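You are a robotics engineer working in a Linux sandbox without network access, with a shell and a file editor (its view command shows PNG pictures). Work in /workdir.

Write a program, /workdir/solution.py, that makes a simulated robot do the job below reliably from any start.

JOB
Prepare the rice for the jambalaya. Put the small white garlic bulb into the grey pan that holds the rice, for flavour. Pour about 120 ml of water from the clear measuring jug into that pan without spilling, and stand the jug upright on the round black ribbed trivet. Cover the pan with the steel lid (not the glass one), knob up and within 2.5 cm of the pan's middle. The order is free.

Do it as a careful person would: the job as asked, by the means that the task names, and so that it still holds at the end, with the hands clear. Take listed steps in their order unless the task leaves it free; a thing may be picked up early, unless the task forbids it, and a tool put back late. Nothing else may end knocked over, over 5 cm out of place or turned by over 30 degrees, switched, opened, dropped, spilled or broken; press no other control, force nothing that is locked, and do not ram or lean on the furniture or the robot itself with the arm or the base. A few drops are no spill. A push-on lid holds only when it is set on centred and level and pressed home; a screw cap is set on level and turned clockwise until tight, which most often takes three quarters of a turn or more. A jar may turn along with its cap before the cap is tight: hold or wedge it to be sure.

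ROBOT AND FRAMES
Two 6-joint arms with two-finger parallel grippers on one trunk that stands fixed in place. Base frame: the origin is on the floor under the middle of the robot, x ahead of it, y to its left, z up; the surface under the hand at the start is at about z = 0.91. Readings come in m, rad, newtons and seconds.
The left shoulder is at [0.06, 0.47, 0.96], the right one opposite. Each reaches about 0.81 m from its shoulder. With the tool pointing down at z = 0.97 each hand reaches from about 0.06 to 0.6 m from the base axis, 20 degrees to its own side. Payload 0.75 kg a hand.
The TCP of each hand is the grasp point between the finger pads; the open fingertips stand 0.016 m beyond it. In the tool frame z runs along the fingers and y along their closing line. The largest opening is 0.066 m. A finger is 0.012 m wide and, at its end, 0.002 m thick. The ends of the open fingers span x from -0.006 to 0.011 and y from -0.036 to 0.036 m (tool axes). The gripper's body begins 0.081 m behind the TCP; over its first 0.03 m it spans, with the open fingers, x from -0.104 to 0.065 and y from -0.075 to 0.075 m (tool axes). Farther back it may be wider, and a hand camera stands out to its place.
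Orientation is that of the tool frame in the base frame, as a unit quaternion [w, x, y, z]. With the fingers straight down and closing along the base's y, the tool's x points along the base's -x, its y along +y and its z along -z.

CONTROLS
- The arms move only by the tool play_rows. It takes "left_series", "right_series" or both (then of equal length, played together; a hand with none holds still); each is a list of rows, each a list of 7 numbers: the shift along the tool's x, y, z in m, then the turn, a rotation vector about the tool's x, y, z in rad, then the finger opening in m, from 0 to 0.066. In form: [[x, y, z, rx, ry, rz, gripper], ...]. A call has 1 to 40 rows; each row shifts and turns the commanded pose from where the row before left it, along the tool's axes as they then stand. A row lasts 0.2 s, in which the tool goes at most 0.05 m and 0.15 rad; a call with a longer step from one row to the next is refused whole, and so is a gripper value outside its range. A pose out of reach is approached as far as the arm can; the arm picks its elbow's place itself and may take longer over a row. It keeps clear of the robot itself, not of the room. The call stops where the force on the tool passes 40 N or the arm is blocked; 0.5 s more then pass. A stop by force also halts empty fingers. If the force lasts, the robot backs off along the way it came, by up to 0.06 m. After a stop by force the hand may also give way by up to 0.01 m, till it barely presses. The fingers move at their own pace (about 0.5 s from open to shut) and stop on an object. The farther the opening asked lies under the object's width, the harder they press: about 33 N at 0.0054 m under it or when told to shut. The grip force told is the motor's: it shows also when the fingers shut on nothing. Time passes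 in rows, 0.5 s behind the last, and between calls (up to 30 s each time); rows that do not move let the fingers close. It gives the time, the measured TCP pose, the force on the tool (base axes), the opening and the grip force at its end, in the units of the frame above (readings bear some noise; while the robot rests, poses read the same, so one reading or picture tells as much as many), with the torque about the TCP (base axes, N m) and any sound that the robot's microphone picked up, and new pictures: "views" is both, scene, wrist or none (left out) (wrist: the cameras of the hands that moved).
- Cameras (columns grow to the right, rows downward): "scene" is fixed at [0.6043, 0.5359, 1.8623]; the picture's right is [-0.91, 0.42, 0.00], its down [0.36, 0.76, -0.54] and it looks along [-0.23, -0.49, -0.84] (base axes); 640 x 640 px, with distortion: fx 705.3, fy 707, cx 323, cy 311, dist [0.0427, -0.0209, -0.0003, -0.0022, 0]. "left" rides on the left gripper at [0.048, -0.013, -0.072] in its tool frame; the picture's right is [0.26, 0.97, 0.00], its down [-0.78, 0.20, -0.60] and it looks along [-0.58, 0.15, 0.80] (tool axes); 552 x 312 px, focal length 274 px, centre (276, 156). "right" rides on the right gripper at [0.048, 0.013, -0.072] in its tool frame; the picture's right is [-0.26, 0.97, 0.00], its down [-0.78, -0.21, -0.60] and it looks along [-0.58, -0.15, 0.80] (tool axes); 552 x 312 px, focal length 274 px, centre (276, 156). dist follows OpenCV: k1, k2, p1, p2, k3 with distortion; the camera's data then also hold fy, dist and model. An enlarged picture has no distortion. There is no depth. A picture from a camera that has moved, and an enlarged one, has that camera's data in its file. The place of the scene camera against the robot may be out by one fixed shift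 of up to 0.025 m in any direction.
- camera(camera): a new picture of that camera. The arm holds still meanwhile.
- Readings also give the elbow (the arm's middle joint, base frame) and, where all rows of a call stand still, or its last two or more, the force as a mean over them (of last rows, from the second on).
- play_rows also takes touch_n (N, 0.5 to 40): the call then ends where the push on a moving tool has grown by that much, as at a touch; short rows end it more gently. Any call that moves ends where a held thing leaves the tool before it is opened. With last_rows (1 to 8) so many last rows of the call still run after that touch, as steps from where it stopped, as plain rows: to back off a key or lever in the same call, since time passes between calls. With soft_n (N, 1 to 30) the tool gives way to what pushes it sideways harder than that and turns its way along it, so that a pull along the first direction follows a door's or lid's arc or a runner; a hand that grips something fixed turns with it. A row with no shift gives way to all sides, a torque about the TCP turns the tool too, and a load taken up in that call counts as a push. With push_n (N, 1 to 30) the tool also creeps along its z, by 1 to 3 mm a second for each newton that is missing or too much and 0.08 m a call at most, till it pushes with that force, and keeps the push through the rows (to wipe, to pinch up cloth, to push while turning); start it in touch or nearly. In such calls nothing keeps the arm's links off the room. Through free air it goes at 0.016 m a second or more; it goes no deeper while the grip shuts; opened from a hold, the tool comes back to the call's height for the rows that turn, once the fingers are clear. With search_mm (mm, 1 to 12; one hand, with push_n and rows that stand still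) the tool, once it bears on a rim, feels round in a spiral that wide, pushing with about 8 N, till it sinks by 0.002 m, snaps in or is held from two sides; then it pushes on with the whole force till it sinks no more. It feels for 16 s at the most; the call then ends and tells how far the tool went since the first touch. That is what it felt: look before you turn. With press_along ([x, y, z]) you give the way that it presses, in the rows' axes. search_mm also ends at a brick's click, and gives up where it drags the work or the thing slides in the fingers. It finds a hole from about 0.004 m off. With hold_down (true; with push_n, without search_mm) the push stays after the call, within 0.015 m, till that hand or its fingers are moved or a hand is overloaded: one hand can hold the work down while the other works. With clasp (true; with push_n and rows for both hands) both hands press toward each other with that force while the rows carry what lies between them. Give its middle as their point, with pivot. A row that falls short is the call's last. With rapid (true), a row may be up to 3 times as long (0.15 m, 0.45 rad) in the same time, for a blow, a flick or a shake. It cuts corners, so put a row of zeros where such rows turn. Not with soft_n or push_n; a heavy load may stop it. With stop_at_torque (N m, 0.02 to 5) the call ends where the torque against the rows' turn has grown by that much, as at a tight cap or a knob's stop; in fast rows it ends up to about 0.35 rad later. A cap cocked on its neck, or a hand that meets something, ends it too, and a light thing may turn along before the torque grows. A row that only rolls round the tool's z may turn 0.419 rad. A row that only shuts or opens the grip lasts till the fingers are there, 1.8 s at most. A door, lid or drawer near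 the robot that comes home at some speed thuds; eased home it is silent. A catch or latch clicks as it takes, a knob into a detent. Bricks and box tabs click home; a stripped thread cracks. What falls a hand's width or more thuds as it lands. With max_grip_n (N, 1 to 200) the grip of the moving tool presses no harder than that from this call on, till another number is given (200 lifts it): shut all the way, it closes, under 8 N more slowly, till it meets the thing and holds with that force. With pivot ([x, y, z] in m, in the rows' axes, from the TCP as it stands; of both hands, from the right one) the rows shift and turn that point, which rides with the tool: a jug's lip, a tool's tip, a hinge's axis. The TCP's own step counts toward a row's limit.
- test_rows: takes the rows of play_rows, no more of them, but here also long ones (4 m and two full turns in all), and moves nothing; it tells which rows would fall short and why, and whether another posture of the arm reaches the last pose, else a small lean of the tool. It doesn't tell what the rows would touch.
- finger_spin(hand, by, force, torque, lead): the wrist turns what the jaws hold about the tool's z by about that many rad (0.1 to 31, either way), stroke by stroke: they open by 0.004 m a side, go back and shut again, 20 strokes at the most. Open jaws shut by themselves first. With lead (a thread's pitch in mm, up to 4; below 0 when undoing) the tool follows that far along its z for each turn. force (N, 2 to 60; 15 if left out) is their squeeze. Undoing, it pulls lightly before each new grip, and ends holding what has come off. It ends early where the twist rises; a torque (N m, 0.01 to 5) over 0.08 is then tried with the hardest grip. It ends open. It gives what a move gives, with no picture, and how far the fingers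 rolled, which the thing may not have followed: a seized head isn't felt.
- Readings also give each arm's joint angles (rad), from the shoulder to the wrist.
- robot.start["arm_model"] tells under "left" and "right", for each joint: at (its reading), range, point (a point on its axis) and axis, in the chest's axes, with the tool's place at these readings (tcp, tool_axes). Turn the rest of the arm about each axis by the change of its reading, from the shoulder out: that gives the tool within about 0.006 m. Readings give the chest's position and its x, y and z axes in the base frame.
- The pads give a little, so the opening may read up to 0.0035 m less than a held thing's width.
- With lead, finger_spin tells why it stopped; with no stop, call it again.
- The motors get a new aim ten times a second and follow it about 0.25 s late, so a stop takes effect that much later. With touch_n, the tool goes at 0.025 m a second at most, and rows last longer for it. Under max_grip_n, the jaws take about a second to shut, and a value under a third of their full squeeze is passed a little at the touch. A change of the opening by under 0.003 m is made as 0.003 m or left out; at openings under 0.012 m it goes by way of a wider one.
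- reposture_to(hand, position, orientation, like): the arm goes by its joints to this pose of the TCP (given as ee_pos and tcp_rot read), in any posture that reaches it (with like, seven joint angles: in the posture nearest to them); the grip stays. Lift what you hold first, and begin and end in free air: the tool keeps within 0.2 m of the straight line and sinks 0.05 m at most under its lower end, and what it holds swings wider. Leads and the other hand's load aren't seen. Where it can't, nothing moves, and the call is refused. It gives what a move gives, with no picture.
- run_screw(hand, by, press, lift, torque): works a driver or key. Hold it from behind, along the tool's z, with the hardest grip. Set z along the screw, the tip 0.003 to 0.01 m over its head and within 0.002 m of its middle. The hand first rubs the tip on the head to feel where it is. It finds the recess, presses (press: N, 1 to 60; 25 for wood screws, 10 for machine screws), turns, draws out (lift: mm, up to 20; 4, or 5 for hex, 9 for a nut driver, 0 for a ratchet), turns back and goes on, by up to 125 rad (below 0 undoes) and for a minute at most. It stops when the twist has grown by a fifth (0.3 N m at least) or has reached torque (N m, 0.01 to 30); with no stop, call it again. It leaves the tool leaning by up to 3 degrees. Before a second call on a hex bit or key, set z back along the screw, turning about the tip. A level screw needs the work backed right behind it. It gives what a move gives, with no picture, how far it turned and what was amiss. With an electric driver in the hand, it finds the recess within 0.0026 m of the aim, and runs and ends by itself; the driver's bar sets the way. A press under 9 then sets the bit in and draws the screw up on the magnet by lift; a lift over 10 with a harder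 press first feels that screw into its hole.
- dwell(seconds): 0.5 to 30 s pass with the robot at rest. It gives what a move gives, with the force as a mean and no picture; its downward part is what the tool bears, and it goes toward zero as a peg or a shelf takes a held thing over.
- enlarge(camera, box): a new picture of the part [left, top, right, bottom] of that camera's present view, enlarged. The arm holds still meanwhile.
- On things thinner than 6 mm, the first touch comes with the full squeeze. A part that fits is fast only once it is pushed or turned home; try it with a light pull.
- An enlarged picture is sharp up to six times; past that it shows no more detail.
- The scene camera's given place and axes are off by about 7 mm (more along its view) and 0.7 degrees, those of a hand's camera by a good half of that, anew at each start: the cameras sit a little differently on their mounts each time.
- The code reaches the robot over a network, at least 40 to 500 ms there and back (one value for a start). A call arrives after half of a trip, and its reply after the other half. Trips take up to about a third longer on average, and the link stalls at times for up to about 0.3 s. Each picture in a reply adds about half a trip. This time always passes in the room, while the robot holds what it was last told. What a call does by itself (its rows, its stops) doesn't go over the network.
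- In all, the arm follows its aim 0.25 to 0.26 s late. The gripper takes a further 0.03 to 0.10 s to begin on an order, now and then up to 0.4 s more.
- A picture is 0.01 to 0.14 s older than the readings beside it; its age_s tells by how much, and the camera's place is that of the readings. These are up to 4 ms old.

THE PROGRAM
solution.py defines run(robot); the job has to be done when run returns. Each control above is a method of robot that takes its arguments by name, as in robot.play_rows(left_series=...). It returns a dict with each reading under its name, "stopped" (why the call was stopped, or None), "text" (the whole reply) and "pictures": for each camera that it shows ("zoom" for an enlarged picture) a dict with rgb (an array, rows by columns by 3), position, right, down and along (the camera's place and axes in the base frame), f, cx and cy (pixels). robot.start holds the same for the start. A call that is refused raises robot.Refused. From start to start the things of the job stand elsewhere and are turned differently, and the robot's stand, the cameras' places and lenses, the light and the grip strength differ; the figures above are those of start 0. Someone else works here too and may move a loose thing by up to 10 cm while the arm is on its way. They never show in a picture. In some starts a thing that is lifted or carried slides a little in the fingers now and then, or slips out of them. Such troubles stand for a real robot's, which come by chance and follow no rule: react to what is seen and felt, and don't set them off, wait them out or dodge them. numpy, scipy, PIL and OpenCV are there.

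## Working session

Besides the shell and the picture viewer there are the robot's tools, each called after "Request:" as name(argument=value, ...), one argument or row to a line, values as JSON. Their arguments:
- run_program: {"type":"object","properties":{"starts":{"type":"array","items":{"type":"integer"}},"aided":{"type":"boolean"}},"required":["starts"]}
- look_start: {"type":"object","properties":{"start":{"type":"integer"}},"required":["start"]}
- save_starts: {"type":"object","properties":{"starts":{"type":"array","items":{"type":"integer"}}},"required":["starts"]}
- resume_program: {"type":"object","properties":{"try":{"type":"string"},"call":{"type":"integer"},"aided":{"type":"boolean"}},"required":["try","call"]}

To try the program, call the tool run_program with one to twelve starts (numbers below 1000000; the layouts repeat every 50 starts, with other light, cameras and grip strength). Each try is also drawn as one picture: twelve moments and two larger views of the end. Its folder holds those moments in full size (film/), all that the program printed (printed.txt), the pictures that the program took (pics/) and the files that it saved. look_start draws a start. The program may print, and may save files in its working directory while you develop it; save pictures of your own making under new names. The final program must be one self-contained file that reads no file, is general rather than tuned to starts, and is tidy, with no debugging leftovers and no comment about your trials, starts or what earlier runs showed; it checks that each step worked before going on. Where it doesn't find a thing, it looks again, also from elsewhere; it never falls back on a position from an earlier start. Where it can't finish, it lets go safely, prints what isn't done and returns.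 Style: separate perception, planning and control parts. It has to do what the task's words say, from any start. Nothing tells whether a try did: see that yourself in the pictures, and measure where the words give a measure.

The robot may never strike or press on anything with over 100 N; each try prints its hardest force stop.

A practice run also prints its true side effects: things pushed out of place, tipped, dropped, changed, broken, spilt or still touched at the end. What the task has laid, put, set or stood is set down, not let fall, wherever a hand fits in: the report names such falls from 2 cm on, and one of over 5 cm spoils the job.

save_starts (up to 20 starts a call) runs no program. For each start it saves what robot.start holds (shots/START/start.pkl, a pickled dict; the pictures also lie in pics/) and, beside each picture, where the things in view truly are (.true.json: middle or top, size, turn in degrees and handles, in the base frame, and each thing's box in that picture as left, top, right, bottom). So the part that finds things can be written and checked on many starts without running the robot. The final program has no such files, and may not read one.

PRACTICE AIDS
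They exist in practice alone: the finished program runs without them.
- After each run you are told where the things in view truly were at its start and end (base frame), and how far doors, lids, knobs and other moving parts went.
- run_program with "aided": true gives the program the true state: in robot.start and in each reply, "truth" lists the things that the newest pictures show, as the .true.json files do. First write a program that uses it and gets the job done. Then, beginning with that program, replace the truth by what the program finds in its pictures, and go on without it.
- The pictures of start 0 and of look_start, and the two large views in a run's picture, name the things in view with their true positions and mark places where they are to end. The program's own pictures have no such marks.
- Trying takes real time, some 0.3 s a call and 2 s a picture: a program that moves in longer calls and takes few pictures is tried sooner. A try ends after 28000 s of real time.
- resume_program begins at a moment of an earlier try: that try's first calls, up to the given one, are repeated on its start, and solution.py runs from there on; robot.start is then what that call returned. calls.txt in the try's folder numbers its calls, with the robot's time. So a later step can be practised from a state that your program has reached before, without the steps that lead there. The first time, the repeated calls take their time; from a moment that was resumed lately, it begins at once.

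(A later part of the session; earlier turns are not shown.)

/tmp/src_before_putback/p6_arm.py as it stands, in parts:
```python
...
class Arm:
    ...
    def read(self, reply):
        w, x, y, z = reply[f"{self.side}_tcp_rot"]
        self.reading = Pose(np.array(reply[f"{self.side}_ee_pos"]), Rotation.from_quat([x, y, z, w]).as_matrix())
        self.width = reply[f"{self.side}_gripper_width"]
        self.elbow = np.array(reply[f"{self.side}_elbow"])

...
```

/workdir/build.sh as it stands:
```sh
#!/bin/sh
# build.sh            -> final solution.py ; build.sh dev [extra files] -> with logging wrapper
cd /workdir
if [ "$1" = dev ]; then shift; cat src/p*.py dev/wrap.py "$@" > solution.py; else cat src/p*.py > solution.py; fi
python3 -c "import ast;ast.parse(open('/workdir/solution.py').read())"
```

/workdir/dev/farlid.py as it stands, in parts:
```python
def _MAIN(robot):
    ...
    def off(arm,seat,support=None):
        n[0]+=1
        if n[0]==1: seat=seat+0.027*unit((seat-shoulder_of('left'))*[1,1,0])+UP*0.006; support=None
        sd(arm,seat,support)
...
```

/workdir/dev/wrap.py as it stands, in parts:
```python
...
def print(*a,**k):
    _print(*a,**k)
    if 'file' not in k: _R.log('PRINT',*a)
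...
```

Request:
run_program(
  starts=[131,112,127,117],
  aided=true,
)

```text
start 131: the program ran to its end; ended at 130 s after 54 calls; force stops 0; side effects: rice lid is still touched; picture: runs/027_start131/film.png
truly, at the start (base frame, m): garlic bulb middle [0.398, 0.251, 0.936], turned 41.0 degrees; rice pan middle [0.49, -0.055, 0.962], turned -83.0 degrees; measuring jug middle [0.403, -0.297, 0.982], turned -82.0 degrees; trivet top [0.58, -0.291, 0.928], turned -2.0 degrees; steel lid middle [0.695, 0.233, 0.937], turned 46.0 degrees; rice pan rim top [0.49, -0.055, 1.014], turned -83.0 degrees; lid middle [0.44, -0.58, 1.004], turned 90.0 degrees; lid middle [0.41, -0.65, 1.004], turned 90.0 degrees; oregano jar middle [0.44, -0.58, 0.96], turned 90.0 degrees; paprika jar middle [0.41, -0.65, 0.96], turned 90.0 degrees; salt shaker middle [0.43, -0.72, 0.954], turned 90.0 degrees; pepper mill middle [0.38, -0.8, 1.0], turned 90.0 degrees; trivet middle [0.58, -0.291, 0.919], turned -2.0 degrees; onion middle [0.4, 0.84, 0.949], turned 90.0 degrees
truly, at the end (base frame, m): garlic bulb middle [0.398, 0.251, 0.936], turned 41.0 degrees; rice pan middle [0.49, -0.055, 0.962], turned -83.0 degrees; measuring jug middle [0.403, -0.297, 0.982], turned -82.0 degrees; trivet top [0.58, -0.291, 0.928], turned -2.0 degrees; steel lid middle [0.692, 0.232, 0.973], turned 46.0 degrees; rice pan rim top [0.49, -0.055, 1.014], turned -83.0 degrees; kitchen timer's dial middle [0.935, 0.22, 0.958], turned to 0.0 degrees (shut 0.0, open 355.0); kitchen timer middle [0.935, 0.22, 0.927], turned 90.0 degrees; lid middle [0.41, -0.65, 1.004], turned 90.0 degrees; lid middle [0.44, -0.58, 1.004], turned 90.0 degrees; paprika jar middle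 [0.41, -0.65, 0.96], turned 90.0 degrees; oregano jar middle [0.44, -0.58, 0.96], turned 90.0 degrees; slow cooker cord middle [0.999, 0.135, 0.924]; pepper mill middle [0.38, -0.8, 1.0], turned 90.0 degrees; salt shaker middle [0.43, -0.72, 0.954], turned 90.0 degrees; hot sauce bottle middle [0.4, -0.9, 1.001], turned 90.0 degrees
truly, parts that move: kitchen timer's dial turns from 0 (shut) to 355 (open) degrees: 0 at the start, 0 to 0 on the way, 0 at the end
Trying again, because the steel lid slipped out of the fingers.
Traceback (most recent call last):
  File "solution.py", line 2394, in run
    try: (_MAIN if '_MAIN' in globals() else _run)(_R)
         ~~~~~~~~~~~~~~~~~~~~~~~~~~~~~~~~~~~~~~~~~^^^^
  File "solution.py", line 2408, in _MAIN
    job.attempt(job.cover_pan); print('lid done')
    ~~~~~~~~~~~^^^^^^^^^^^^^^^
  File "solution.py", line 2274, in attempt
    return step()
  File "solution.py", line 2264, in cover_pan
    self.set_down(self.left, self.world.lid_seat, PAN)
    ~~~~~~~~~~~~~^^^^^^^^^^^^^^^^^^^^^^^^^^^^^^^^^^^^^
  File "solution.py", line 2406, in off
    sd(arm,seat,support)
    ~~^^^^^^^^^^^^^^^^^^
  File "solution.py", line 2077, in set_down
    self.put_down(arm, self.route_of(plan, f"the {support.name}"), support)
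                                                  ^^^^^^^^^^^^
AttributeError: 'NoneType' object has no attribute 'name'

start 112: the program ran to its end; ended at 69 s after 34 calls; force stops 0; side effects: rice lid is still touched; picture: runs/027_start112/film.png
truly, at the start (base frame, m): garlic bulb middle [0.399, 0.069, 0.936], turned -155.0 degrees; rice pan middle [0.554, -0.031, 0.962], turned -1.0 degrees; measuring jug middle [0.412, -0.249, 0.982], turned -129.0 degrees; trivet top [0.631, -0.267, 0.928], turned 87.0 degrees; steel lid middle [0.715, 0.279, 0.937], turned -33.0 degrees; rice pan rim top [0.554, -0.031, 1.014], turned -1.0 degrees; lid middle [0.49, -0.58, 1.004], turned 90.0 degrees; lid middle [0.46, -0.65, 1.004], turned 90.0 degrees; oregano jar middle [0.49, -0.58, 0.96], turned 90.0 degrees; pepper mill middle [0.43, -0.8, 1.0], turned 90.0 degrees
truly, at the end (base frame, m): garlic bulb middle [0.399, 0.069, 0.936], turned -155.0 degrees; rice pan middle [0.554, -0.031, 0.962], turned -1.0 degrees; measuring jug middle [0.412, -0.249, 0.982], turned -129.0 degrees; trivet top [0.631, -0.267, 0.928], turned 87.0 degrees; steel lid middle [0.717, 0.28, 0.966], turned -33.0 degrees; rice pan rim top [0.554, -0.031, 1.014], turned -1.0 degrees; kitchen timer's dial middle [0.985, 0.22, 0.958], turned to 0.0 degrees (shut 0.0, open 355.0); kitchen timer middle [0.985, 0.22, 0.927], turned 90.0 degrees; lid middle [0.46, -0.65, 1.004], turned 90.0 degrees; lid middle [0.49, -0.58, 1.004], turned 90.0 degrees; paprika jar middle [0.46, -0.65, 0.96], turned 90.0 degrees; oregano jar middle [0.49, -0.58, 0.96], turned 90.0 degrees; pepper mill middle [0.43, -0.8, 1.0], turned 90.0 degrees; slow cooker cord middle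 [1.049, 0.135, 0.924]; salt shaker middle [0.48, -0.72, 0.954], turned 90.0 degrees; lid middle [0.45, -0.9, 1.087], turned 90.0 degrees
truly, parts that move: kitchen timer's dial turns from 0 (shut) to 355 (open) degrees: 0 at the start, 0 to 0 on the way, 0 at the end
Traceback (most recent call last):
  File "solution.py", line 2394, in run
    try: (_MAIN if '_MAIN' in globals() else _run)(_R)
         ~~~~~~~~~~~~~~~~~~~~~~~~~~~~~~~~~~~~~~~~~^^^^
  File "solution.py", line 2408, in _MAIN
    job.attempt(job.cover_pan); print('lid done')
    ~~~~~~~~~~~^^^^^^^^^^^^^^^
  File "solution.py", line 2274, in attempt
    return step()
  File "solution.py", line 2264, in cover_pan
    self.set_down(self.left, self.world.lid_seat, PAN)
    ~~~~~~~~~~~~~^^^^^^^^^^^^^^^^^^^^^^^^^^^^^^^^^^^^^
  File "solution.py", line 2406, in off
    sd(arm,seat,support)
    ~~^^^^^^^^^^^^^^^^^^
  File "solution.py", line 2077, in set_down
    self.put_down(arm, self.route_of(plan, f"the {support.name}"), support)
                                                  ^^^^^^^^^^^^
AttributeError: 'NoneType' object has no attribute 'name'

start 127: the program ran to its end; ended at 74 s after 38 calls; force stops 0; side effects: rice lid is still touched; picture: runs/027_start127/film.png
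truly, at the start (base frame, m): garlic bulb middle [0.473, 0.257, 0.936], turned 131.0 degrees; rice pan middle [0.599, 0.013, 0.962], turned -170.0 degrees; measuring jug middle [0.496, -0.243, 0.982], turned 71.0 degrees; trivet top [0.69, -0.24, 0.928], turned 90.0 degrees; steel lid middle [0.66, 0.27, 0.937], turned 76.0 degrees; rice pan rim top [0.599, 0.013, 1.014], turned -170.0 degrees; lid middle [0.51, -0.6, 1.004], turned 90.0 degrees; lid middle [0.54, -0.53, 1.004], turned 90.0 degrees; paprika jar middle [0.51, -0.6, 0.96], turned 90.0 degrees; oregano jar middle [0.54, -0.53, 0.96], turned 90.0 degrees; salt shaker middle [0.53, -0.67, 0.954], turned 90.0 degrees; pepper mill middle [0.48, -0.75, 1.0], turned 90.0 degrees; lid middle [0.5, -0.85, 1.087], turned 90.0 degrees
truly, at the end (base frame, m): garlic bulb middle [0.473, 0.257, 0.936], turned 131.0 degrees; rice pan middle [0.599, 0.013, 0.962], turned -170.0 degrees; measuring jug middle [0.496, -0.243, 0.982], turned 71.0 degrees; trivet top [0.69, -0.24, 0.928], turned 90.0 degrees; steel lid middle [0.662, 0.273, 0.973], turned 76.0 degrees; rice pan rim top [0.599, 0.013, 1.014], turned -170.0 degrees; lid middle [0.51, -0.6, 1.004], turned 90.0 degrees; lid middle [0.54, -0.53, 1.004], turned 90.0 degrees; pepper mill middle [0.48, -0.75, 1.0], turned 90.0 degrees; paprika jar middle [0.51, -0.6, 0.96], turned 90.0 degrees; kitchen timer's dial middle [1.035, 0.27, 0.958], turned to 0.0 degrees (shut 0.0, open 355.0); kitchen timer middle [1.035, 0.27, 0.927], turned 90.0 degrees; oregano jar middle [0.54, -0.53, 0.96], turned 90.0 degrees; salt shaker middle [0.53, -0.67, 0.954], turned 90.0 degrees; hot sauce bottle middle [0.5, -0.85, 1.001], turned 90.0 degrees; slow cooker cord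 middle [1.099, 0.185, 0.924]
truly, parts that move: kitchen timer's dial turns from 0 (shut) to 355 (open) degrees: 0 at the start, 0 to 0 on the way, 0 at the end
Traceback (most recent call last):
  File "solution.py", line 2394, in run
    try: (_MAIN if '_MAIN' in globals() else _run)(_R)
         ~~~~~~~~~~~~~~~~~~~~~~~~~~~~~~~~~~~~~~~~~^^^^
  File "solution.py", line 2408, in _MAIN
    job.attempt(job.cover_pan); print('lid done')
    ~~~~~~~~~~~^^^^^^^^^^^^^^^
  File "solution.py", line 2274, in attempt
    return step()
  File "solution.py", line 2264, in cover_pan
    self.set_down(self.left, self.world.lid_seat, PAN)
    ~~~~~~~~~~~~~^^^^^^^^^^^^^^^^^^^^^^^^^^^^^^^^^^^^^
  File "solution.py", line 2406, in off
    sd(arm,seat,support)
    ~~^^^^^^^^^^^^^^^^^^
  File "solution.py", line 2077, in set_down
    self.put_down(arm, self.route_of(plan, f"the {support.name}"), support)
                                                  ^^^^^^^^^^^^
AttributeError: 'NoneType' object has no attribute 'name'

start 117: the program ran to its end; ended at 73 s after 36 calls; force stops 0; side effects: rice lid is still touched; picture: runs/027_start117/film.png
truly, at the start (base frame, m): garlic bulb middle [0.393, 0.259, 0.936], turned -94.0 degrees; rice pan middle [0.546, -0.027, 0.962], turned -95.0 degrees; measuring jug middle [0.409, -0.277, 0.982], turned -92.0 degrees; trivet top [0.626, -0.244, 0.928], turned -97.0 degrees; steel lid middle [0.661, 0.259, 0.937], turned 120.0 degrees; rice pan rim top [0.546, -0.027, 1.014], turned -95.0 degrees; lid middle [0.49, -0.58, 1.004], turned 90.0 degrees; lid middle [0.46, -0.65, 1.004], turned 90.0 degrees; oregano jar middle [0.49, -0.58, 0.96], turned 90.0 degrees; paprika jar middle [0.46, -0.65, 0.96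], turned 90.0 degrees; salt shaker middle [0.48, -0.72, 0.954], turned 90.0 degrees; pepper mill middle [0.43, -0.8, 1.0], turned 90.0 degrees
truly, at the end (base frame, m): garlic bulb middle [0.393, 0.259, 0.936], turned -94.0 degrees; rice pan middle [0.546, -0.027, 0.962], turned -95.0 degrees; measuring jug middle [0.409, -0.277, 0.982], turned -92.0 degrees; trivet top [0.626, -0.244, 0.928], turned -97.0 degrees; steel lid middle [0.661, 0.258, 0.973], turned 120.0 degrees; rice pan rim top [0.546, -0.027, 1.014], turned -95.0 degrees; lid middle [0.46, -0.65, 1.004], turned 90.0 degrees; lid middle [0.49, -0.58, 1.004], turned 90.0 degrees; kitchen timer's dial middle [0.985, 0.22, 0.958], turned to 0.0 degrees (shut 0.0, open 355.0); kitchen timer middle [0.985, 0.22, 0.927], turned 90.0 degrees; paprika jar middle [0.46, -0.65, 0.96], turned 90.0 degrees; oregano jar middle [0.49, -0.58, 0.96], turned 90.0 degrees; pepper mill middle [0.43, -0.8, 1.0], turned 90.0 degrees; salt shaker middle [0.48, -0.72, 0.954], turned 90.0 degrees; lid middle [0.45, -0.9, 1.087], turned 90.0 degrees; slow cooker cord middle [1.049, 0.135, 0.924]
truly, parts that move: kitchen timer's dial turns from 0 (shut) to 355 (open) degrees: 0 at the start, 0 to 0 on the way, 0 at the end
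Traceback (most recent call last):
  File "solution.py", line 2394, in run
    try: (_MAIN if '_MAIN' in globals() else _run)(_R)
         ~~~~~~~~~~~~~~~~~~~~~~~~~~~~~~~~~~~~~~~~~^^^^
  File "solution.py", line 2408, in _MAIN
    job.attempt(job.cover_pan); print('lid done')
    ~~~~~~~~~~~^^^^^^^^^^^^^^^
  File "solution.py", line 2274, in attempt
    return step()
  File "solution.py", line 2264, in cover_pan
    self.set_down(self.left, self.world.lid_seat, PAN)
    ~~~~~~~~~~~~~^^^^^^^^^^^^^^^^^^^^^^^^^^^^^^^^^^^^^
  File "solution.py", line 2406, in off
    sd(arm,seat,support)
    ~~^^^^^^^^^^^^^^^^^^
  File "solution.py", line 2077, in set_down
    self.put_down(arm, self.route_of(plan, f"the {support.name}"), support)
                                                  ^^^^^^^^^^^^
AttributeError: 'NoneType' object has no attribute 'name'
```

```bash
cd /workdir && cut -c1-220 runs/027_start131/log.txt | tail -52; for f in farlid relid; do sed -i 's/; support=None$/; return job.put_down(arm,job.route_of(job.planner(arm).set_down(arm.tool,arm.load,seat),"x"))/' dev/$f.py; done; cat dev/farlid.py
```

```text
[16 31s] home_in pan sup 0.81/0.69/1.00 shift [2, 13, 5] turn [ 0.2 -0.2  0. ] tilt 0.3 
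[17 31s] register sup 0.75/0.60 tcp [0, -2, 4] turn [0.8 0.5 0.3]
[18 31s] drift pan sup 0.89/0.67/0.92 shift [0, 0, 0] turn [ 0.  -0.1 -0. ] tilt 0.1 true [0, -18, 0] t0
[19 31s] confirm steel lid sup 0.88/0.84/1.00 shift [0, 1, 1] turn [-0.3 -0.2 -0. ] tilt 0.3 true [0, -17, 1] t0
[22 52s] register sup 0.86/0.91 tcp [2, -1, 2] turn [-0.4 -0.  -0.1]
[22 52s] plan the steel lid 1.28 [0.7007 0.2156 0.955 ] heading -1 lean 56
[24 66s] settle left left [1, -1, -3] 0.7deg q2 [-34, 5] offset [1, -16, 0] twist [ 0.5  0.8 -0.3]
[25 66s] home_in steel lid sup 0.79/0.75/0.62 shift [-1, -6, 2] turn [-0.1 -0.   0. ] tilt 0.1 
[26 69s] settle left left [-1, 1, 0] 0.5deg q2 [-34, 4] offset [2, -10, -1] twist [ 0.5  0.8 -0.3]
[27 69s] home_in steel lid sup 0.78/0.69/0.66 shift [0, 1, 0] turn [ 0.1 -0.4 -0. ] tilt 0.4 
[27 69s] settle left left [0, 2, -2] 0.5deg q2 [-34, 4] offset [2, -11, -1] twist [ 0.5  1.2 -0.3]
[28 72s] settle left left [-1, 0, -1] 0.3deg q2 [-34, 3] offset [2, -11, -1] twist [ 0.5  1.2 -0.3]
[29 75s] settle left left [-1, 0, 2] 0.2deg q2 [-34, 0] offset [2, -11, -1] twist [ 0.5  1.2 -0.3]
[30 75s] home_in steel lid sup 0.75/0.64/0.65 shift [-1, 1, 1] turn [ 0.2 -1.5  0. ] tilt 1.5 
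[30 75s] settle left left [-2, 1, 1] 1.7deg q2 [-34, 0] offset [4, -12, -2] twist [ 0.7  2.7 -0.5]
[31 77s] grip steel lid rim=False width 0.0323 truth [0.695, 0.232, 0.937]
[32 80s] play_rows ['stopped in row 8 (left hand): the held thing left the tool; the commanded pose is now the measured one']
[34 84s] PRINT Trying again, because the steel lid slipped out of the fingers.
[35 84s] confirm steel lid sup 0.89/0.84/0.87 shift [-3, 0, 1] turn [-0.3 -0.3 -0. ] tilt 0.4 true [0, -17, 1] t0
[38 95s] register sup 0.86/0.93 tcp [2, -1, 2] turn [-0.4 -0.  -0. ]
[38 95s] plan the steel lid 1.26 [0.6964 0.2116 0.955 ] heading -41 lean 56
[41 109s] settle left left [1, 0, -2] 0.6deg q2 [-22, 19] offset [1, -16, 0] twist [ 0.5  0.8 -0.4]
[42 109s] home_in steel lid sup 0.80/0.76/0.62 shift [-2, -1, -2] turn [ 1. -0.  0.] tilt 1.0 
[44 115s] settle left left [1, 0, 2] 0.5deg q2 [-24, 16] offset [3, -13, 1] twist [ 1.   0.1 -1. ]
[45 115s] home_in steel lid sup 0.83/0.70/0.66 shift [1, 0, 1] turn [-0.4 -0.5  0. ] tilt 0.6 
[45 115s] settle left left [1, 1, 1] 1.2deg q2 [-24, 16] offset [2, -14, 1] twist [ 1.   0.7 -1. ]
[49 122s] settle left left [-1, 2, -3] 0.5deg q2 [-24, 17] offset [2, -14, 1] twist [ 1.   0.7 -1. ]
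[50 124s] settle left left [-1, 0, 2] 0.2deg q2 [-24, 15] offset [2, -14, 1] twist [ 1.   0.7 -1. ]
[51 124s] home_in steel lid sup 0.81/0.72/0.64 shift [-1, 0, 1] turn [-0.8 -1.  -0. ] tilt 1.3 
[51 124s] settle left left [-2, 2, 1] 1.3deg q2 [-24, 15] offset [3, -14, 0] twist [ 1.   2.  -1.1]
[52 127s] grip steel lid rim=False width 0.0325 truth [0.692, 0.232, 0.937]
[54 130s] confirm pan sup 0.92/0.69/1.00 shift [0, 0, 0] turn [0. 0. 0.] tilt 0.0 true [-1, -18, 0] t0
[54 130s] PRINT Traceback (most recent call last):
  File "solution.py", line 2394, in run
    try: (_MAIN if '_MAIN' in globals() else _run)(_R)
         ~~~~~~~~~~~~~~~~~~~~~~~~~~~~~~~~~~~~~~~~~^^^^
  File "solution.py", line 2408, in _MAIN
    job.attempt(job.cover_pan); print('lid done')
    ~~~~~~~~~~~^^^^^^^^^^^^^^^
  File "solution.py", line 2274, in attempt
    return step()
  File "solution.py", line 2264, in cover_pan
    self.set_down(self.left, self.world.lid_seat, PAN)
    ~~~~~~~~~~~~~^^^^^^^^^^^^^^^^^^^^^^^^^^^^^^^^^^^^^
  File "solution.py", line 2406, in off
    sd(arm,seat,support)
    ~~^^^^^^^^^^^^^^^^^^
  File "solution.py", line 2077, in set_down
    self.put_down(arm, self.route_of(plan, f"the {support.name}"), support)
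                                                  ^^^^^^^^^^^^
AttributeError: 'NoneType' object has no attribute 'name'

def _MAIN(robot):
    job=Job(robot); job.attempt(job.survey)
    sd=job.set_down; n=[0]
    def off(arm,seat,support=None):
        n[0]+=1
        if n[0]==1: seat=seat+0.027*unit((seat-shoulder_of('left'))*[1,1,0])+UP*0.006; return job.put_down(arm,job.route_of(job.planner(arm).set_down(arm.tool,arm.load,seat),"x"))
        sd(arm,seat,support)
    job.set_down=off
    job.attempt(job.cover_pan); print('lid done')
```

```bash
cd /workdir && ./build.sh dev dev/farlid.py
```

```text
(no output)
```

Request:
run_program(
  starts=[131,112,127,117],
  aided=true,
)

```text
start 131: the program ran to its end; ended at 262 s after 105 calls; force stops 0; side effects: none; picture: runs/028_start131/film.png
truly, at the start (base frame, m): garlic bulb middle [0.398, 0.251, 0.936], turned 41.0 degrees; rice pan middle [0.49, -0.055, 0.962], turned -83.0 degrees; measuring jug middle [0.403, -0.297, 0.982], turned -82.0 degrees; trivet top [0.58, -0.291, 0.928], turned -2.0 degrees; steel lid middle [0.695, 0.233, 0.937], turned 46.0 degrees; rice pan rim top [0.49, -0.055, 1.014], turned -83.0 degrees; lid middle [0.44, -0.58, 1.004], turned 90.0 degrees; lid middle [0.41, -0.65, 1.004], turned 90.0 degrees; oregano jar middle [0.44, -0.58, 0.96], turned 90.0 degrees; paprika jar middle [0.41, -0.65, 0.96], turned 90.0 degrees; salt shaker middle [0.43, -0.72, 0.954], turned 90.0 degrees; pepper mill middle [0.38, -0.8, 1.0], turned 90.0 degrees; trivet middle [0.58, -0.291, 0.919], turned -2.0 degrees; onion middle [0.4, 0.84, 0.949], turned 90.0 degrees
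truly, at the end (base frame, m): garlic bulb middle [0.398, 0.251, 0.936], turned 41.0 degrees; rice pan middle [0.49, -0.055, 0.962], turned -83.0 degrees; measuring jug middle [0.403, -0.297, 0.982], turned -82.0 degrees; trivet top [0.58, -0.291, 0.928], turned -2.0 degrees; steel lid middle [0.488, -0.056, 1.038], turned 4.0 degrees; rice pan rim top [0.49, -0.055, 1.014], turned -83.0 degrees; lid middle [0.41, -0.65, 1.004], turned 90.0 degrees; lid middle [0.44, -0.58, 1.004], turned 90.0 degrees; paprika jar middle [0.41, -0.65, 0.96], turned 90.0 degrees; oregano jar middle [0.44, -0.58, 0.96], turned 90.0 degrees; pepper mill middle [0.38, -0.8, 1.0], turned 90.0 degrees; salt shaker middle [0.43, -0.72, 0.954], turned 90.0 degrees; hot sauce bottle middle [0.4, -0.9, 1.001], turned 90.0 degrees
truly, parts that move: kitchen timer's dial turns from 0 (shut) to 355 (open) degrees: 0 at the start, 0 to 0 on the way, 0 at the end
Trying again, because the steel lid slides in the fingers.
Trying again, because there is no clear way to x.
Trying again, because the steel lid slipped out of the fingers.
lid done

start 112: the program ran to its end; ended at 179 s after 81 calls; force stops 9, the hardest at 40 N; side effects: none; picture: runs/028_start112/film.png
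truly, at the start (base frame, m): garlic bulb middle [0.399, 0.069, 0.936], turned -155.0 degrees; rice pan middle [0.554, -0.031, 0.962], turned -1.0 degrees; measuring jug middle [0.412, -0.249, 0.982], turned -129.0 degrees; trivet top [0.631, -0.267, 0.928], turned 87.0 degrees; steel lid middle [0.715, 0.279, 0.937], turned -33.0 degrees; rice pan rim top [0.554, -0.031, 1.014], turned -1.0 degrees; lid middle [0.49, -0.58, 1.004], turned 90.0 degrees; lid middle [0.46, -0.65, 1.004], turned 90.0 degrees; oregano jar middle [0.49, -0.58, 0.96], turned 90.0 degrees; pepper mill middle [0.43, -0.8, 1.0], turned 90.0 degrees
truly, at the end (base frame, m): garlic bulb middle [0.399, 0.069, 0.936], turned -155.0 degrees; rice pan middle [0.554, -0.031, 0.962], turned -1.0 degrees; measuring jug middle [0.412, -0.249, 0.982], turned -129.0 degrees; trivet top [0.631, -0.267, 0.928], turned 87.0 degrees; steel lid middle [0.555, -0.032, 1.035], turned -46.0 degrees; rice pan rim top [0.554, -0.031, 1.014], turned -1.0 degrees; lid middle [0.46, -0.65, 1.004], turned 90.0 degrees; lid middle [0.49, -0.58, 1.004], turned 90.0 degrees; paprika jar middle [0.46, -0.65, 0.96], turned 90.0 degrees; oregano jar middle [0.49, -0.58, 0.96], turned 90.0 degrees; pepper mill middle [0.43, -0.8, 1.0], turned 90.0 degrees; salt shaker middle [0.48, -0.72, 0.954], turned 90.0 degrees; lid middle [0.45, -0.9, 1.087], turned 90.0 degrees; onion middle [0.45, 0.84, 0.949], turned 90.0 degrees
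truly, parts that move: kitchen timer's dial turns from 0 (shut) to 355 (open) degrees: 0 at the start, 0 to 0 on the way, 0 at the end
Trying again, because the left arm did not get through: stopped in row 3 (left hand): the force on the tool passed its limit at 40 N (the readings are from after the stop); the commanded pose is now the measured one.
lid done

start 127: the program ran to its end; ended at 135 s after 62 calls; force stops 0; side effects: none; picture: runs/028_start127/film.png
truly, at the start (base frame, m): garlic bulb middle [0.473, 0.257, 0.936], turned 131.0 degrees; rice pan middle [0.599, 0.013, 0.962], turned -170.0 degrees; measuring jug middle [0.496, -0.243, 0.982], turned 71.0 degrees; trivet top [0.69, -0.24, 0.928], turned 90.0 degrees; steel lid middle [0.66, 0.27, 0.937], turned 76.0 degrees; rice pan rim top [0.599, 0.013, 1.014], turned -170.0 degrees; lid middle [0.51, -0.6, 1.004], turned 90.0 degrees; lid middle [0.54, -0.53, 1.004], turned 90.0 degrees; paprika jar middle [0.51, -0.6, 0.96], turned 90.0 degrees; oregano jar middle [0.54, -0.53, 0.96], turned 90.0 degrees; salt shaker middle [0.53, -0.67, 0.954], turned 90.0 degrees; pepper mill middle [0.48, -0.75, 1.0], turned 90.0 degrees; lid middle [0.5, -0.85, 1.087], turned 90.0 degrees
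truly, at the end (base frame, m): garlic bulb middle [0.473, 0.257, 0.936], turned 131.0 degrees; rice pan middle [0.596, 0.014, 0.962], turned -169.0 degrees; measuring jug middle [0.496, -0.243, 0.982], turned 71.0 degrees; trivet top [0.69, -0.24, 0.928], turned 90.0 degrees; steel lid middle [0.597, 0.012, 1.035], turned 78.0 degrees; rice pan rim top [0.596, 0.014, 1.014], turned -169.0 degrees; lid middle [0.51, -0.6, 1.004], turned 90.0 degrees; lid middle [0.54, -0.53, 1.004], turned 90.0 degrees; pepper mill middle [0.48, -0.75, 1.0], turned 90.0 degrees; paprika jar middle [0.51, -0.6, 0.96], turned 90.0 degrees; oregano jar middle [0.54, -0.53, 0.96], turned 90.0 degrees; salt shaker middle [0.53, -0.67, 0.954], turned 90.0 degrees; hot sauce bottle middle [0.5, -0.85, 1.001], turned 90.0 degrees
truly, parts that move: kitchen timer's dial turns from 0 (shut) to 355 (open) degrees: 0 at the start, 0 to 0 on the way, 0 at the end
Trying again, because there is no clear way to x.
lid done

start 117: the program ran to its end; ended at 231 s after 92 calls; force stops 0; side effects: none; picture: runs/028_start117/film.png
truly, at the start (base frame, m): garlic bulb middle [0.393, 0.259, 0.936], turned -94.0 degrees; rice pan middle [0.546, -0.027, 0.962], turned -95.0 degrees; measuring jug middle [0.409, -0.277, 0.982], turned -92.0 degrees; trivet top [0.626, -0.244, 0.928], turned -97.0 degrees; steel lid middle [0.661, 0.259, 0.937], turned 120.0 degrees; rice pan rim top [0.546, -0.027, 1.014], turned -95.0 degrees; lid middle [0.49, -0.58, 1.004], turned 90.0 degrees; lid middle [0.46, -0.65, 1.004], turned 90.0 degrees; oregano jar middle [0.49, -0.58, 0.96], turned 90.0 degrees; paprika jar middle [0.46, -0.65, 0.96], turned 90.0 degrees; salt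 shaker middle [0.48, -0.72, 0.954], turned 90.0 degrees; pepper mill middle [0.43, -0.8, 1.0], turned 90.0 degrees
truly, at the end (base frame, m): garlic bulb middle [0.393, 0.259, 0.936], turned -94.0 degrees; rice pan middle [0.546, -0.027, 0.962], turned -94.0 degrees; measuring jug middle [0.409, -0.277, 0.982], turned -92.0 degrees; trivet top [0.626, -0.244, 0.928], turned -97.0 degrees; steel lid middle [0.546, -0.026, 1.035], turned 99.0 degrees; rice pan rim top [0.546, -0.027, 1.014], turned -94.0 degrees; lid middle [0.46, -0.65, 1.004], turned 90.0 degrees; lid middle [0.49, -0.58, 1.004], turned 90.0 degrees; paprika jar middle [0.46, -0.65, 0.96], turned 90.0 degrees; oregano jar middle [0.49, -0.58, 0.96], turned 90.0 degrees; pepper mill middle [0.43, -0.8, 1.0], turned 90.0 degrees; salt shaker middle [0.48, -0.72, 0.954], turned 90.0 degrees; lid middle [0.45, -0.9, 1.087], turned 90.0 degrees; hot sauce bottle middle [0.45, -0.9, 1.001], turned 90.0 degrees
truly, parts that move: kitchen timer's dial turns from 0 (shut) to 355 (open) degrees: 0 at the start, 0 to 0 on the way, 0 at the end
Trying again, because the steel lid does not sit well.
lid done
```

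```bash
cd /workdir && cut -c1-200 runs/028_start131/log.txt | sed -n '/plan the steel lid/,$p' | grep -v "settle\|home_in\|register"; echo; cut -c1-200 runs/028_start112/log.txt | sed -n '/grip steel/,$p'
```

```text
[22 52s] plan the steel lid 1.28 [0.7007 0.2156 0.955 ] heading -1 lean 56
[32 78s] grip steel lid rim=False width 0.0333 truth [0.695, 0.231, 0.937]
[36 87s] sink left [-3, 2, -18] truth [0.693, 0.231, 0.938]
[38 90s] release width 0.0658 tool [0.7038 0.2136 0.9733]
[40 94s] PRINT Trying again, because the steel lid slides in the fingers.
[41 94s] confirm steel lid sup 0.89/0.84/0.88 shift [-2, -1, 1] turn [-0.3 -0.2 -0. ] tilt 0.4 true [0, -17, 1] t0
[44 104s] plan the steel lid 1.28 [0.6989 0.2136 0.955 ] heading -1 lean 56
[54 130s] grip steel lid rim=False width 0.0331 truth [0.693, 0.231, 0.937]
[56 133s] confirm pan sup 0.92/0.69/1.00 shift [0, 0, 1] turn [0. 0. 0.] tilt 0.0 true [-1, -18, 1] t0
[56 133s] plan x inf [0.7006 0.2142 0.9923] heading -1 lean 54
[56 133s] PRINT Trying again, because there is no clear way to x.
[57 133s] confirm pan sup 0.92/0.69/1.00 shift [0, 0, 0] turn [0. 0. 0.] tilt 0.0 true [-1, -18, 0] t0
[57 133s] plan the pan 0.41 [ 0.4939 -0.0793  1.0929] heading -49 lean 55
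[58 137s] play_rows ['stopped in row 6 (left hand): the held thing left the tool; the commanded pose is now the measured one']
[58 137s] PRINT Trying again, because the steel lid slipped out of the fingers.
[62 148s] confirm steel lid sup 0.88/0.84/1.00 shift [0, 0, 1] turn [-0.3 -0.2 -0. ] tilt 0.4 true [0, -17, 1] t0
[65 163s] plan the steel lid 1.28 [0.7061 0.214  0.955 ] heading -0 lean 56
[76 192s] grip steel lid rim=False width 0.0328 truth [0.7, 0.232, 0.937]
[78 194s] confirm pan sup 0.92/0.69/1.00 shift [0, 0, 0] turn [0. 0. 0.] tilt 0.0 true [-1, -18, 0] t0
[78 194s] plan the pan 0.41 [ 0.4952 -0.0785  1.0917] heading -48 lean 54
[82 215s] sight_held steel lid sup 0.93/0.91/0.47 shift [-3, 4, 5] turn [1.3 2.1 0. ] tilt 2.6 true [-3, -11, 13] t3
[87 226s] drift pan sup 0.84/0.79/0.42 shift [0, 0, 0] turn [ 0.  -0.2 -0. ] tilt 0.2 true [0, -18, 0] t0
[90 234s] sink left [-1, 1, -12] truth [0.494, -0.062, 1.041]
[91 234s] drift pan sup 0.76/0.73/0.25 shift [0, -1, -1] turn [-0.3  0.3  0. ] tilt 0.4 true [-1, -20, -1] t0
[92 234s] sight_held steel lid sup 0.93/0.90/0.47 shift [3, -3, 10] turn [-1.2 -1.2  0. ] tilt 1.7 true [-1, -15, 7] t1
[95 240s] sight_held steel lid sup 0.91/0.86/0.47 shift [-1, -2, 12] turn [-1.  -1.9  0.1] tilt 2.2 true [0, -15, 8] t2
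[98 244s] sight_held steel lid sup 0.91/0.86/0.49 shift [-3, -2, 10] turn [-1.1 -2.9 -0. ] tilt 3.1 true [1, -17, 5] t3
[102 252s] release width 0.0659 tool [ 0.4902 -0.0779  1.0657]
[105 262s] confirm steel lid sup 0.84/0.77/1.00 shift [-2, 1, 4] turn [-2.1  0.5  0. ] tilt 2.2 true [-1, -17, 5] t2
[105 262s] PRINT lid done

[32 70s] grip steel lid rim=False width 0.0326 truth [0.717, 0.281, 0.937]
[34 72s] confirm pan sup 0.96/0.83/1.00 shift [0, 0, 0] turn [-0. -0. -0.] tilt 0.0 true [31, 0, 0] t0
[34 72s] plan x 3.57 [ 0.6132 -0.052   1.0978] heading -36 lean 62
[39 105s] settle left left [2, 3, -1] 1.0deg q2 [-42, -10] offset [27, -10, -4] twist [-5.4  3.2  4.4]
[40 105s] sight_held steel lid sup 0.92/0.88/0.63 shift [0, -2, 8] turn [-2.9 -3.3  0. ] tilt 5.3 true [33, -3, 9] t5
[44 115s] settle left left [-1, 1, -3] 3.9deg q2 [-57, -8] offset [25, -11, 5] twist [-5.4  3.2  4.4]
[45 115s] sight_held steel lid sup 0.90/0.86/0.66 shift [1, 0, 0] turn [-0.  -0.1  0. ] tilt 4.0 true [33, -2, 6] t4
[46 117s] play_rows ['stopped in row 4 (left hand): the force on the tool passed its limit at 40 N (the readings are from after the stop); the commanded pose is now the measured one']
[47 119s] play_rows ['stopped in row 2 (left hand): the force on the tool passed its limit at 40 N (the readings are from after the stop); the commanded pose is now the measured one']
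[49 122s] play_rows ['stopped in row 3 (left hand): the force on the tool passed its limit at 40 N (the readings are from after the stop); the commanded pose is now the measured one']
[51 124s] play_rows ['stopped in row 4 (left hand): the force on the tool passed its limit at 40 N (the readings are from after the stop); the commanded pose is now the measured one']
[53 126s] play_rows ['stopped in row 2 (left hand): the force on the tool passed its limit at 40 N (the readings are from after the stop); the commanded pose is now the measured one']
[55 128s] play_rows ['stopped in row 3 (left hand): the force on the tool passed its limit at 40 N (the readings are from after the stop); the commanded pose is now the measured one']
[56 129s] settle raised Setback('the left arm did not get through: stopped in row 3 (left hand): the force on the tool passed its limit at 40 N (the readings are from after the stop); the commanded po
[56 129s] PRINT Trying again, because the left arm did not get through: stopped in row 3 (left hand): the force on the tool passed its limit at 40 N (the readings are from after the stop); the command
[57 129s] confirm pan sup 0.91/0.85/0.46 shift [0, 1, -3] turn [-0.3 -0.3  0. ] tilt 0.4 true [32, 1, -3] t0
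[57 129s] plan the pan 0.47 [ 0.5931 -0.0356  1.0918] heading -48 lean 57
[58 131s] play_rows ['stopped in row 4 (left hand): the force on the tool passed its limit at 40 N (the readings are from after the stop); the commanded pose is now the measured one']
[60 133s] play_rows ['stopped in row 3 (left hand): the force on the tool passed its limit at 40 N (the readings are from after the stop); the commanded pose is now the measured one']
[62 135s] play_rows ['stopped in row 3 (left hand): the force on the tool passed its limit at 40 N (the readings are from after the stop); the commanded pose is now the measured one']
[66 146s] settle left left [2, 1, 4] 0.6deg q2 [-40, 1] offset [26, -11, 5] twist [-5.4  3.2  4.4]
[67 146s] sight_held steel lid sup 0.83/0.80/0.68 shift [3, 1, -3] turn [1.  0.4 0. ] tilt 1.6 true [32, -1, 4] t2
[69 154s] settle left left [-1, -1, 1] 0.5deg q2 [-38, 2] offset [29, -10, 2] twist [-5.4  3.2  4.4]
[70 154s] drift pan sup 0.93/0.86/0.48 shift [0, 3, -4] turn [-0.1  0.   0. ] tilt 0.1 true [31, 2, -4] t0
[74 164s] sink left [-3, 2, -1] truth [0.555, -0.032, 1.035]
[75 164s] drift pan sup 0.96/0.96/0.24 shift [0, 1, -2] turn [-0.1  0.2  0. ] tilt 0.2 true [31, 1, -2] t0
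[76 164s] sight_held steel lid sup 0.79/0.74/0.72 shift [1, -2, 0] turn [ 0.1 -0.1 -0. ] tilt 0.2 true [31, -2, 0] t0
[78 168s] release width 0.0655 tool [ 0.5933 -0.0376  1.0475]
[81 179s] confirm steel lid sup 0.88/0.81/1.00 shift [1, -2, 1] turn [ 0.1 -0.1 -0. ] tilt 0.1 true [31, -2, 1] t0
[81 179s] PRINT lid done
```

```bash
cd /workdir; for f in runs/02[0-8]_start*/log.txt; do python3 - "$f" <<'EOF'
import sys,re
f=sys.argv[1]; L=open(f).read().split('\n'); out=[]
lean=None
for l in L:
    m=re.search(r'plan the steel lid [\d.]+ .*lean (\d+)',l)
    if m: lean=m[1]
    m=re.search(r'grip steel lid rim=False width ([\d.]+)',l)
    if m: out.append(f'L{lean}/{float(m[1])*1000:.1f}')
    if 'PRINT Trying again' in l and ('slid' in l or 'slipped' in l): out.append('!'+l.split('because the ')[1][:22])
if out: print(f.split('/')[1],*out)
EOF
done
```

```text
020_start102 !garlic slipped out of  L50/33.5
020_start104 L50/33.3
020_start106 L43/33.3
020_start109 L35/33.7
020_start112 L62/32.9
020_start113 L56/33.0
020_start114 L35/33.3
020_start115 L68/33.1
020_start116 L56/32.8
020_start117 L56/33.2
020_start119 L43/33.3
021_start103 L43/33.5
021_start120 L56/33.2
021_start122 L56/32.8
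021_start123 !garlic slipped out of  L50/33.5
021_start124 L50/33.3
021_start125 L43/33.3
021_start128 L56/32.8
021_start129 !garlic slipped out of  L56/33.3
021_start131 L56/33.3
021_start132 L43/33.3
021_start133 L43/33.3
021_start134 L56/33.3
023_start135 L50/33.3
023_start136 L50/33.3
023_start137 L35/33.7
023_start138 L56/33.3
023_start139 L50/33.5
023_start140 L56/33.1
023_start141 L43/33.3
023_start142 L56/33.1
023_start143 L35/33.3
023_start145 L50/33.1
023_start146 L50/33.6
023_start147 L56/33.3
024_start112 L62/32.4
024_start126 L68/33.2
024_start127 L62/32.8
024_start131 L56/33.1
024_start134 L56/33.3
024_start137 L35/33.7
024_start138 L56/33.6
024_start145 L50/33.1
025_start131 L56/33.3
025_start134 L56/33.0 L56/33.3
025_start137 L35/33.7 L35/33.7
025_start145 L50/32.8 L50/32.8
026_start112 L62/32.8 L62/33.1
026_start117 L62/33.2 L62/32.8
026_start127 L62/32.8
026_start131 L56/32.6
027_start112 L62/32.6
027_start117 L62/32.8
027_start127 L62/33.1
027_start131 L56/32.3 !steel lid slipped out  L56/32.5
028_start112 L62/32.6
028_start117 L62/33.0 L62/32.6
028_start127 L62/32.8
028_start131 L56/33.3 !steel lid slides in th L56/33.1 !steel lid slipped out  L56/32.8
```

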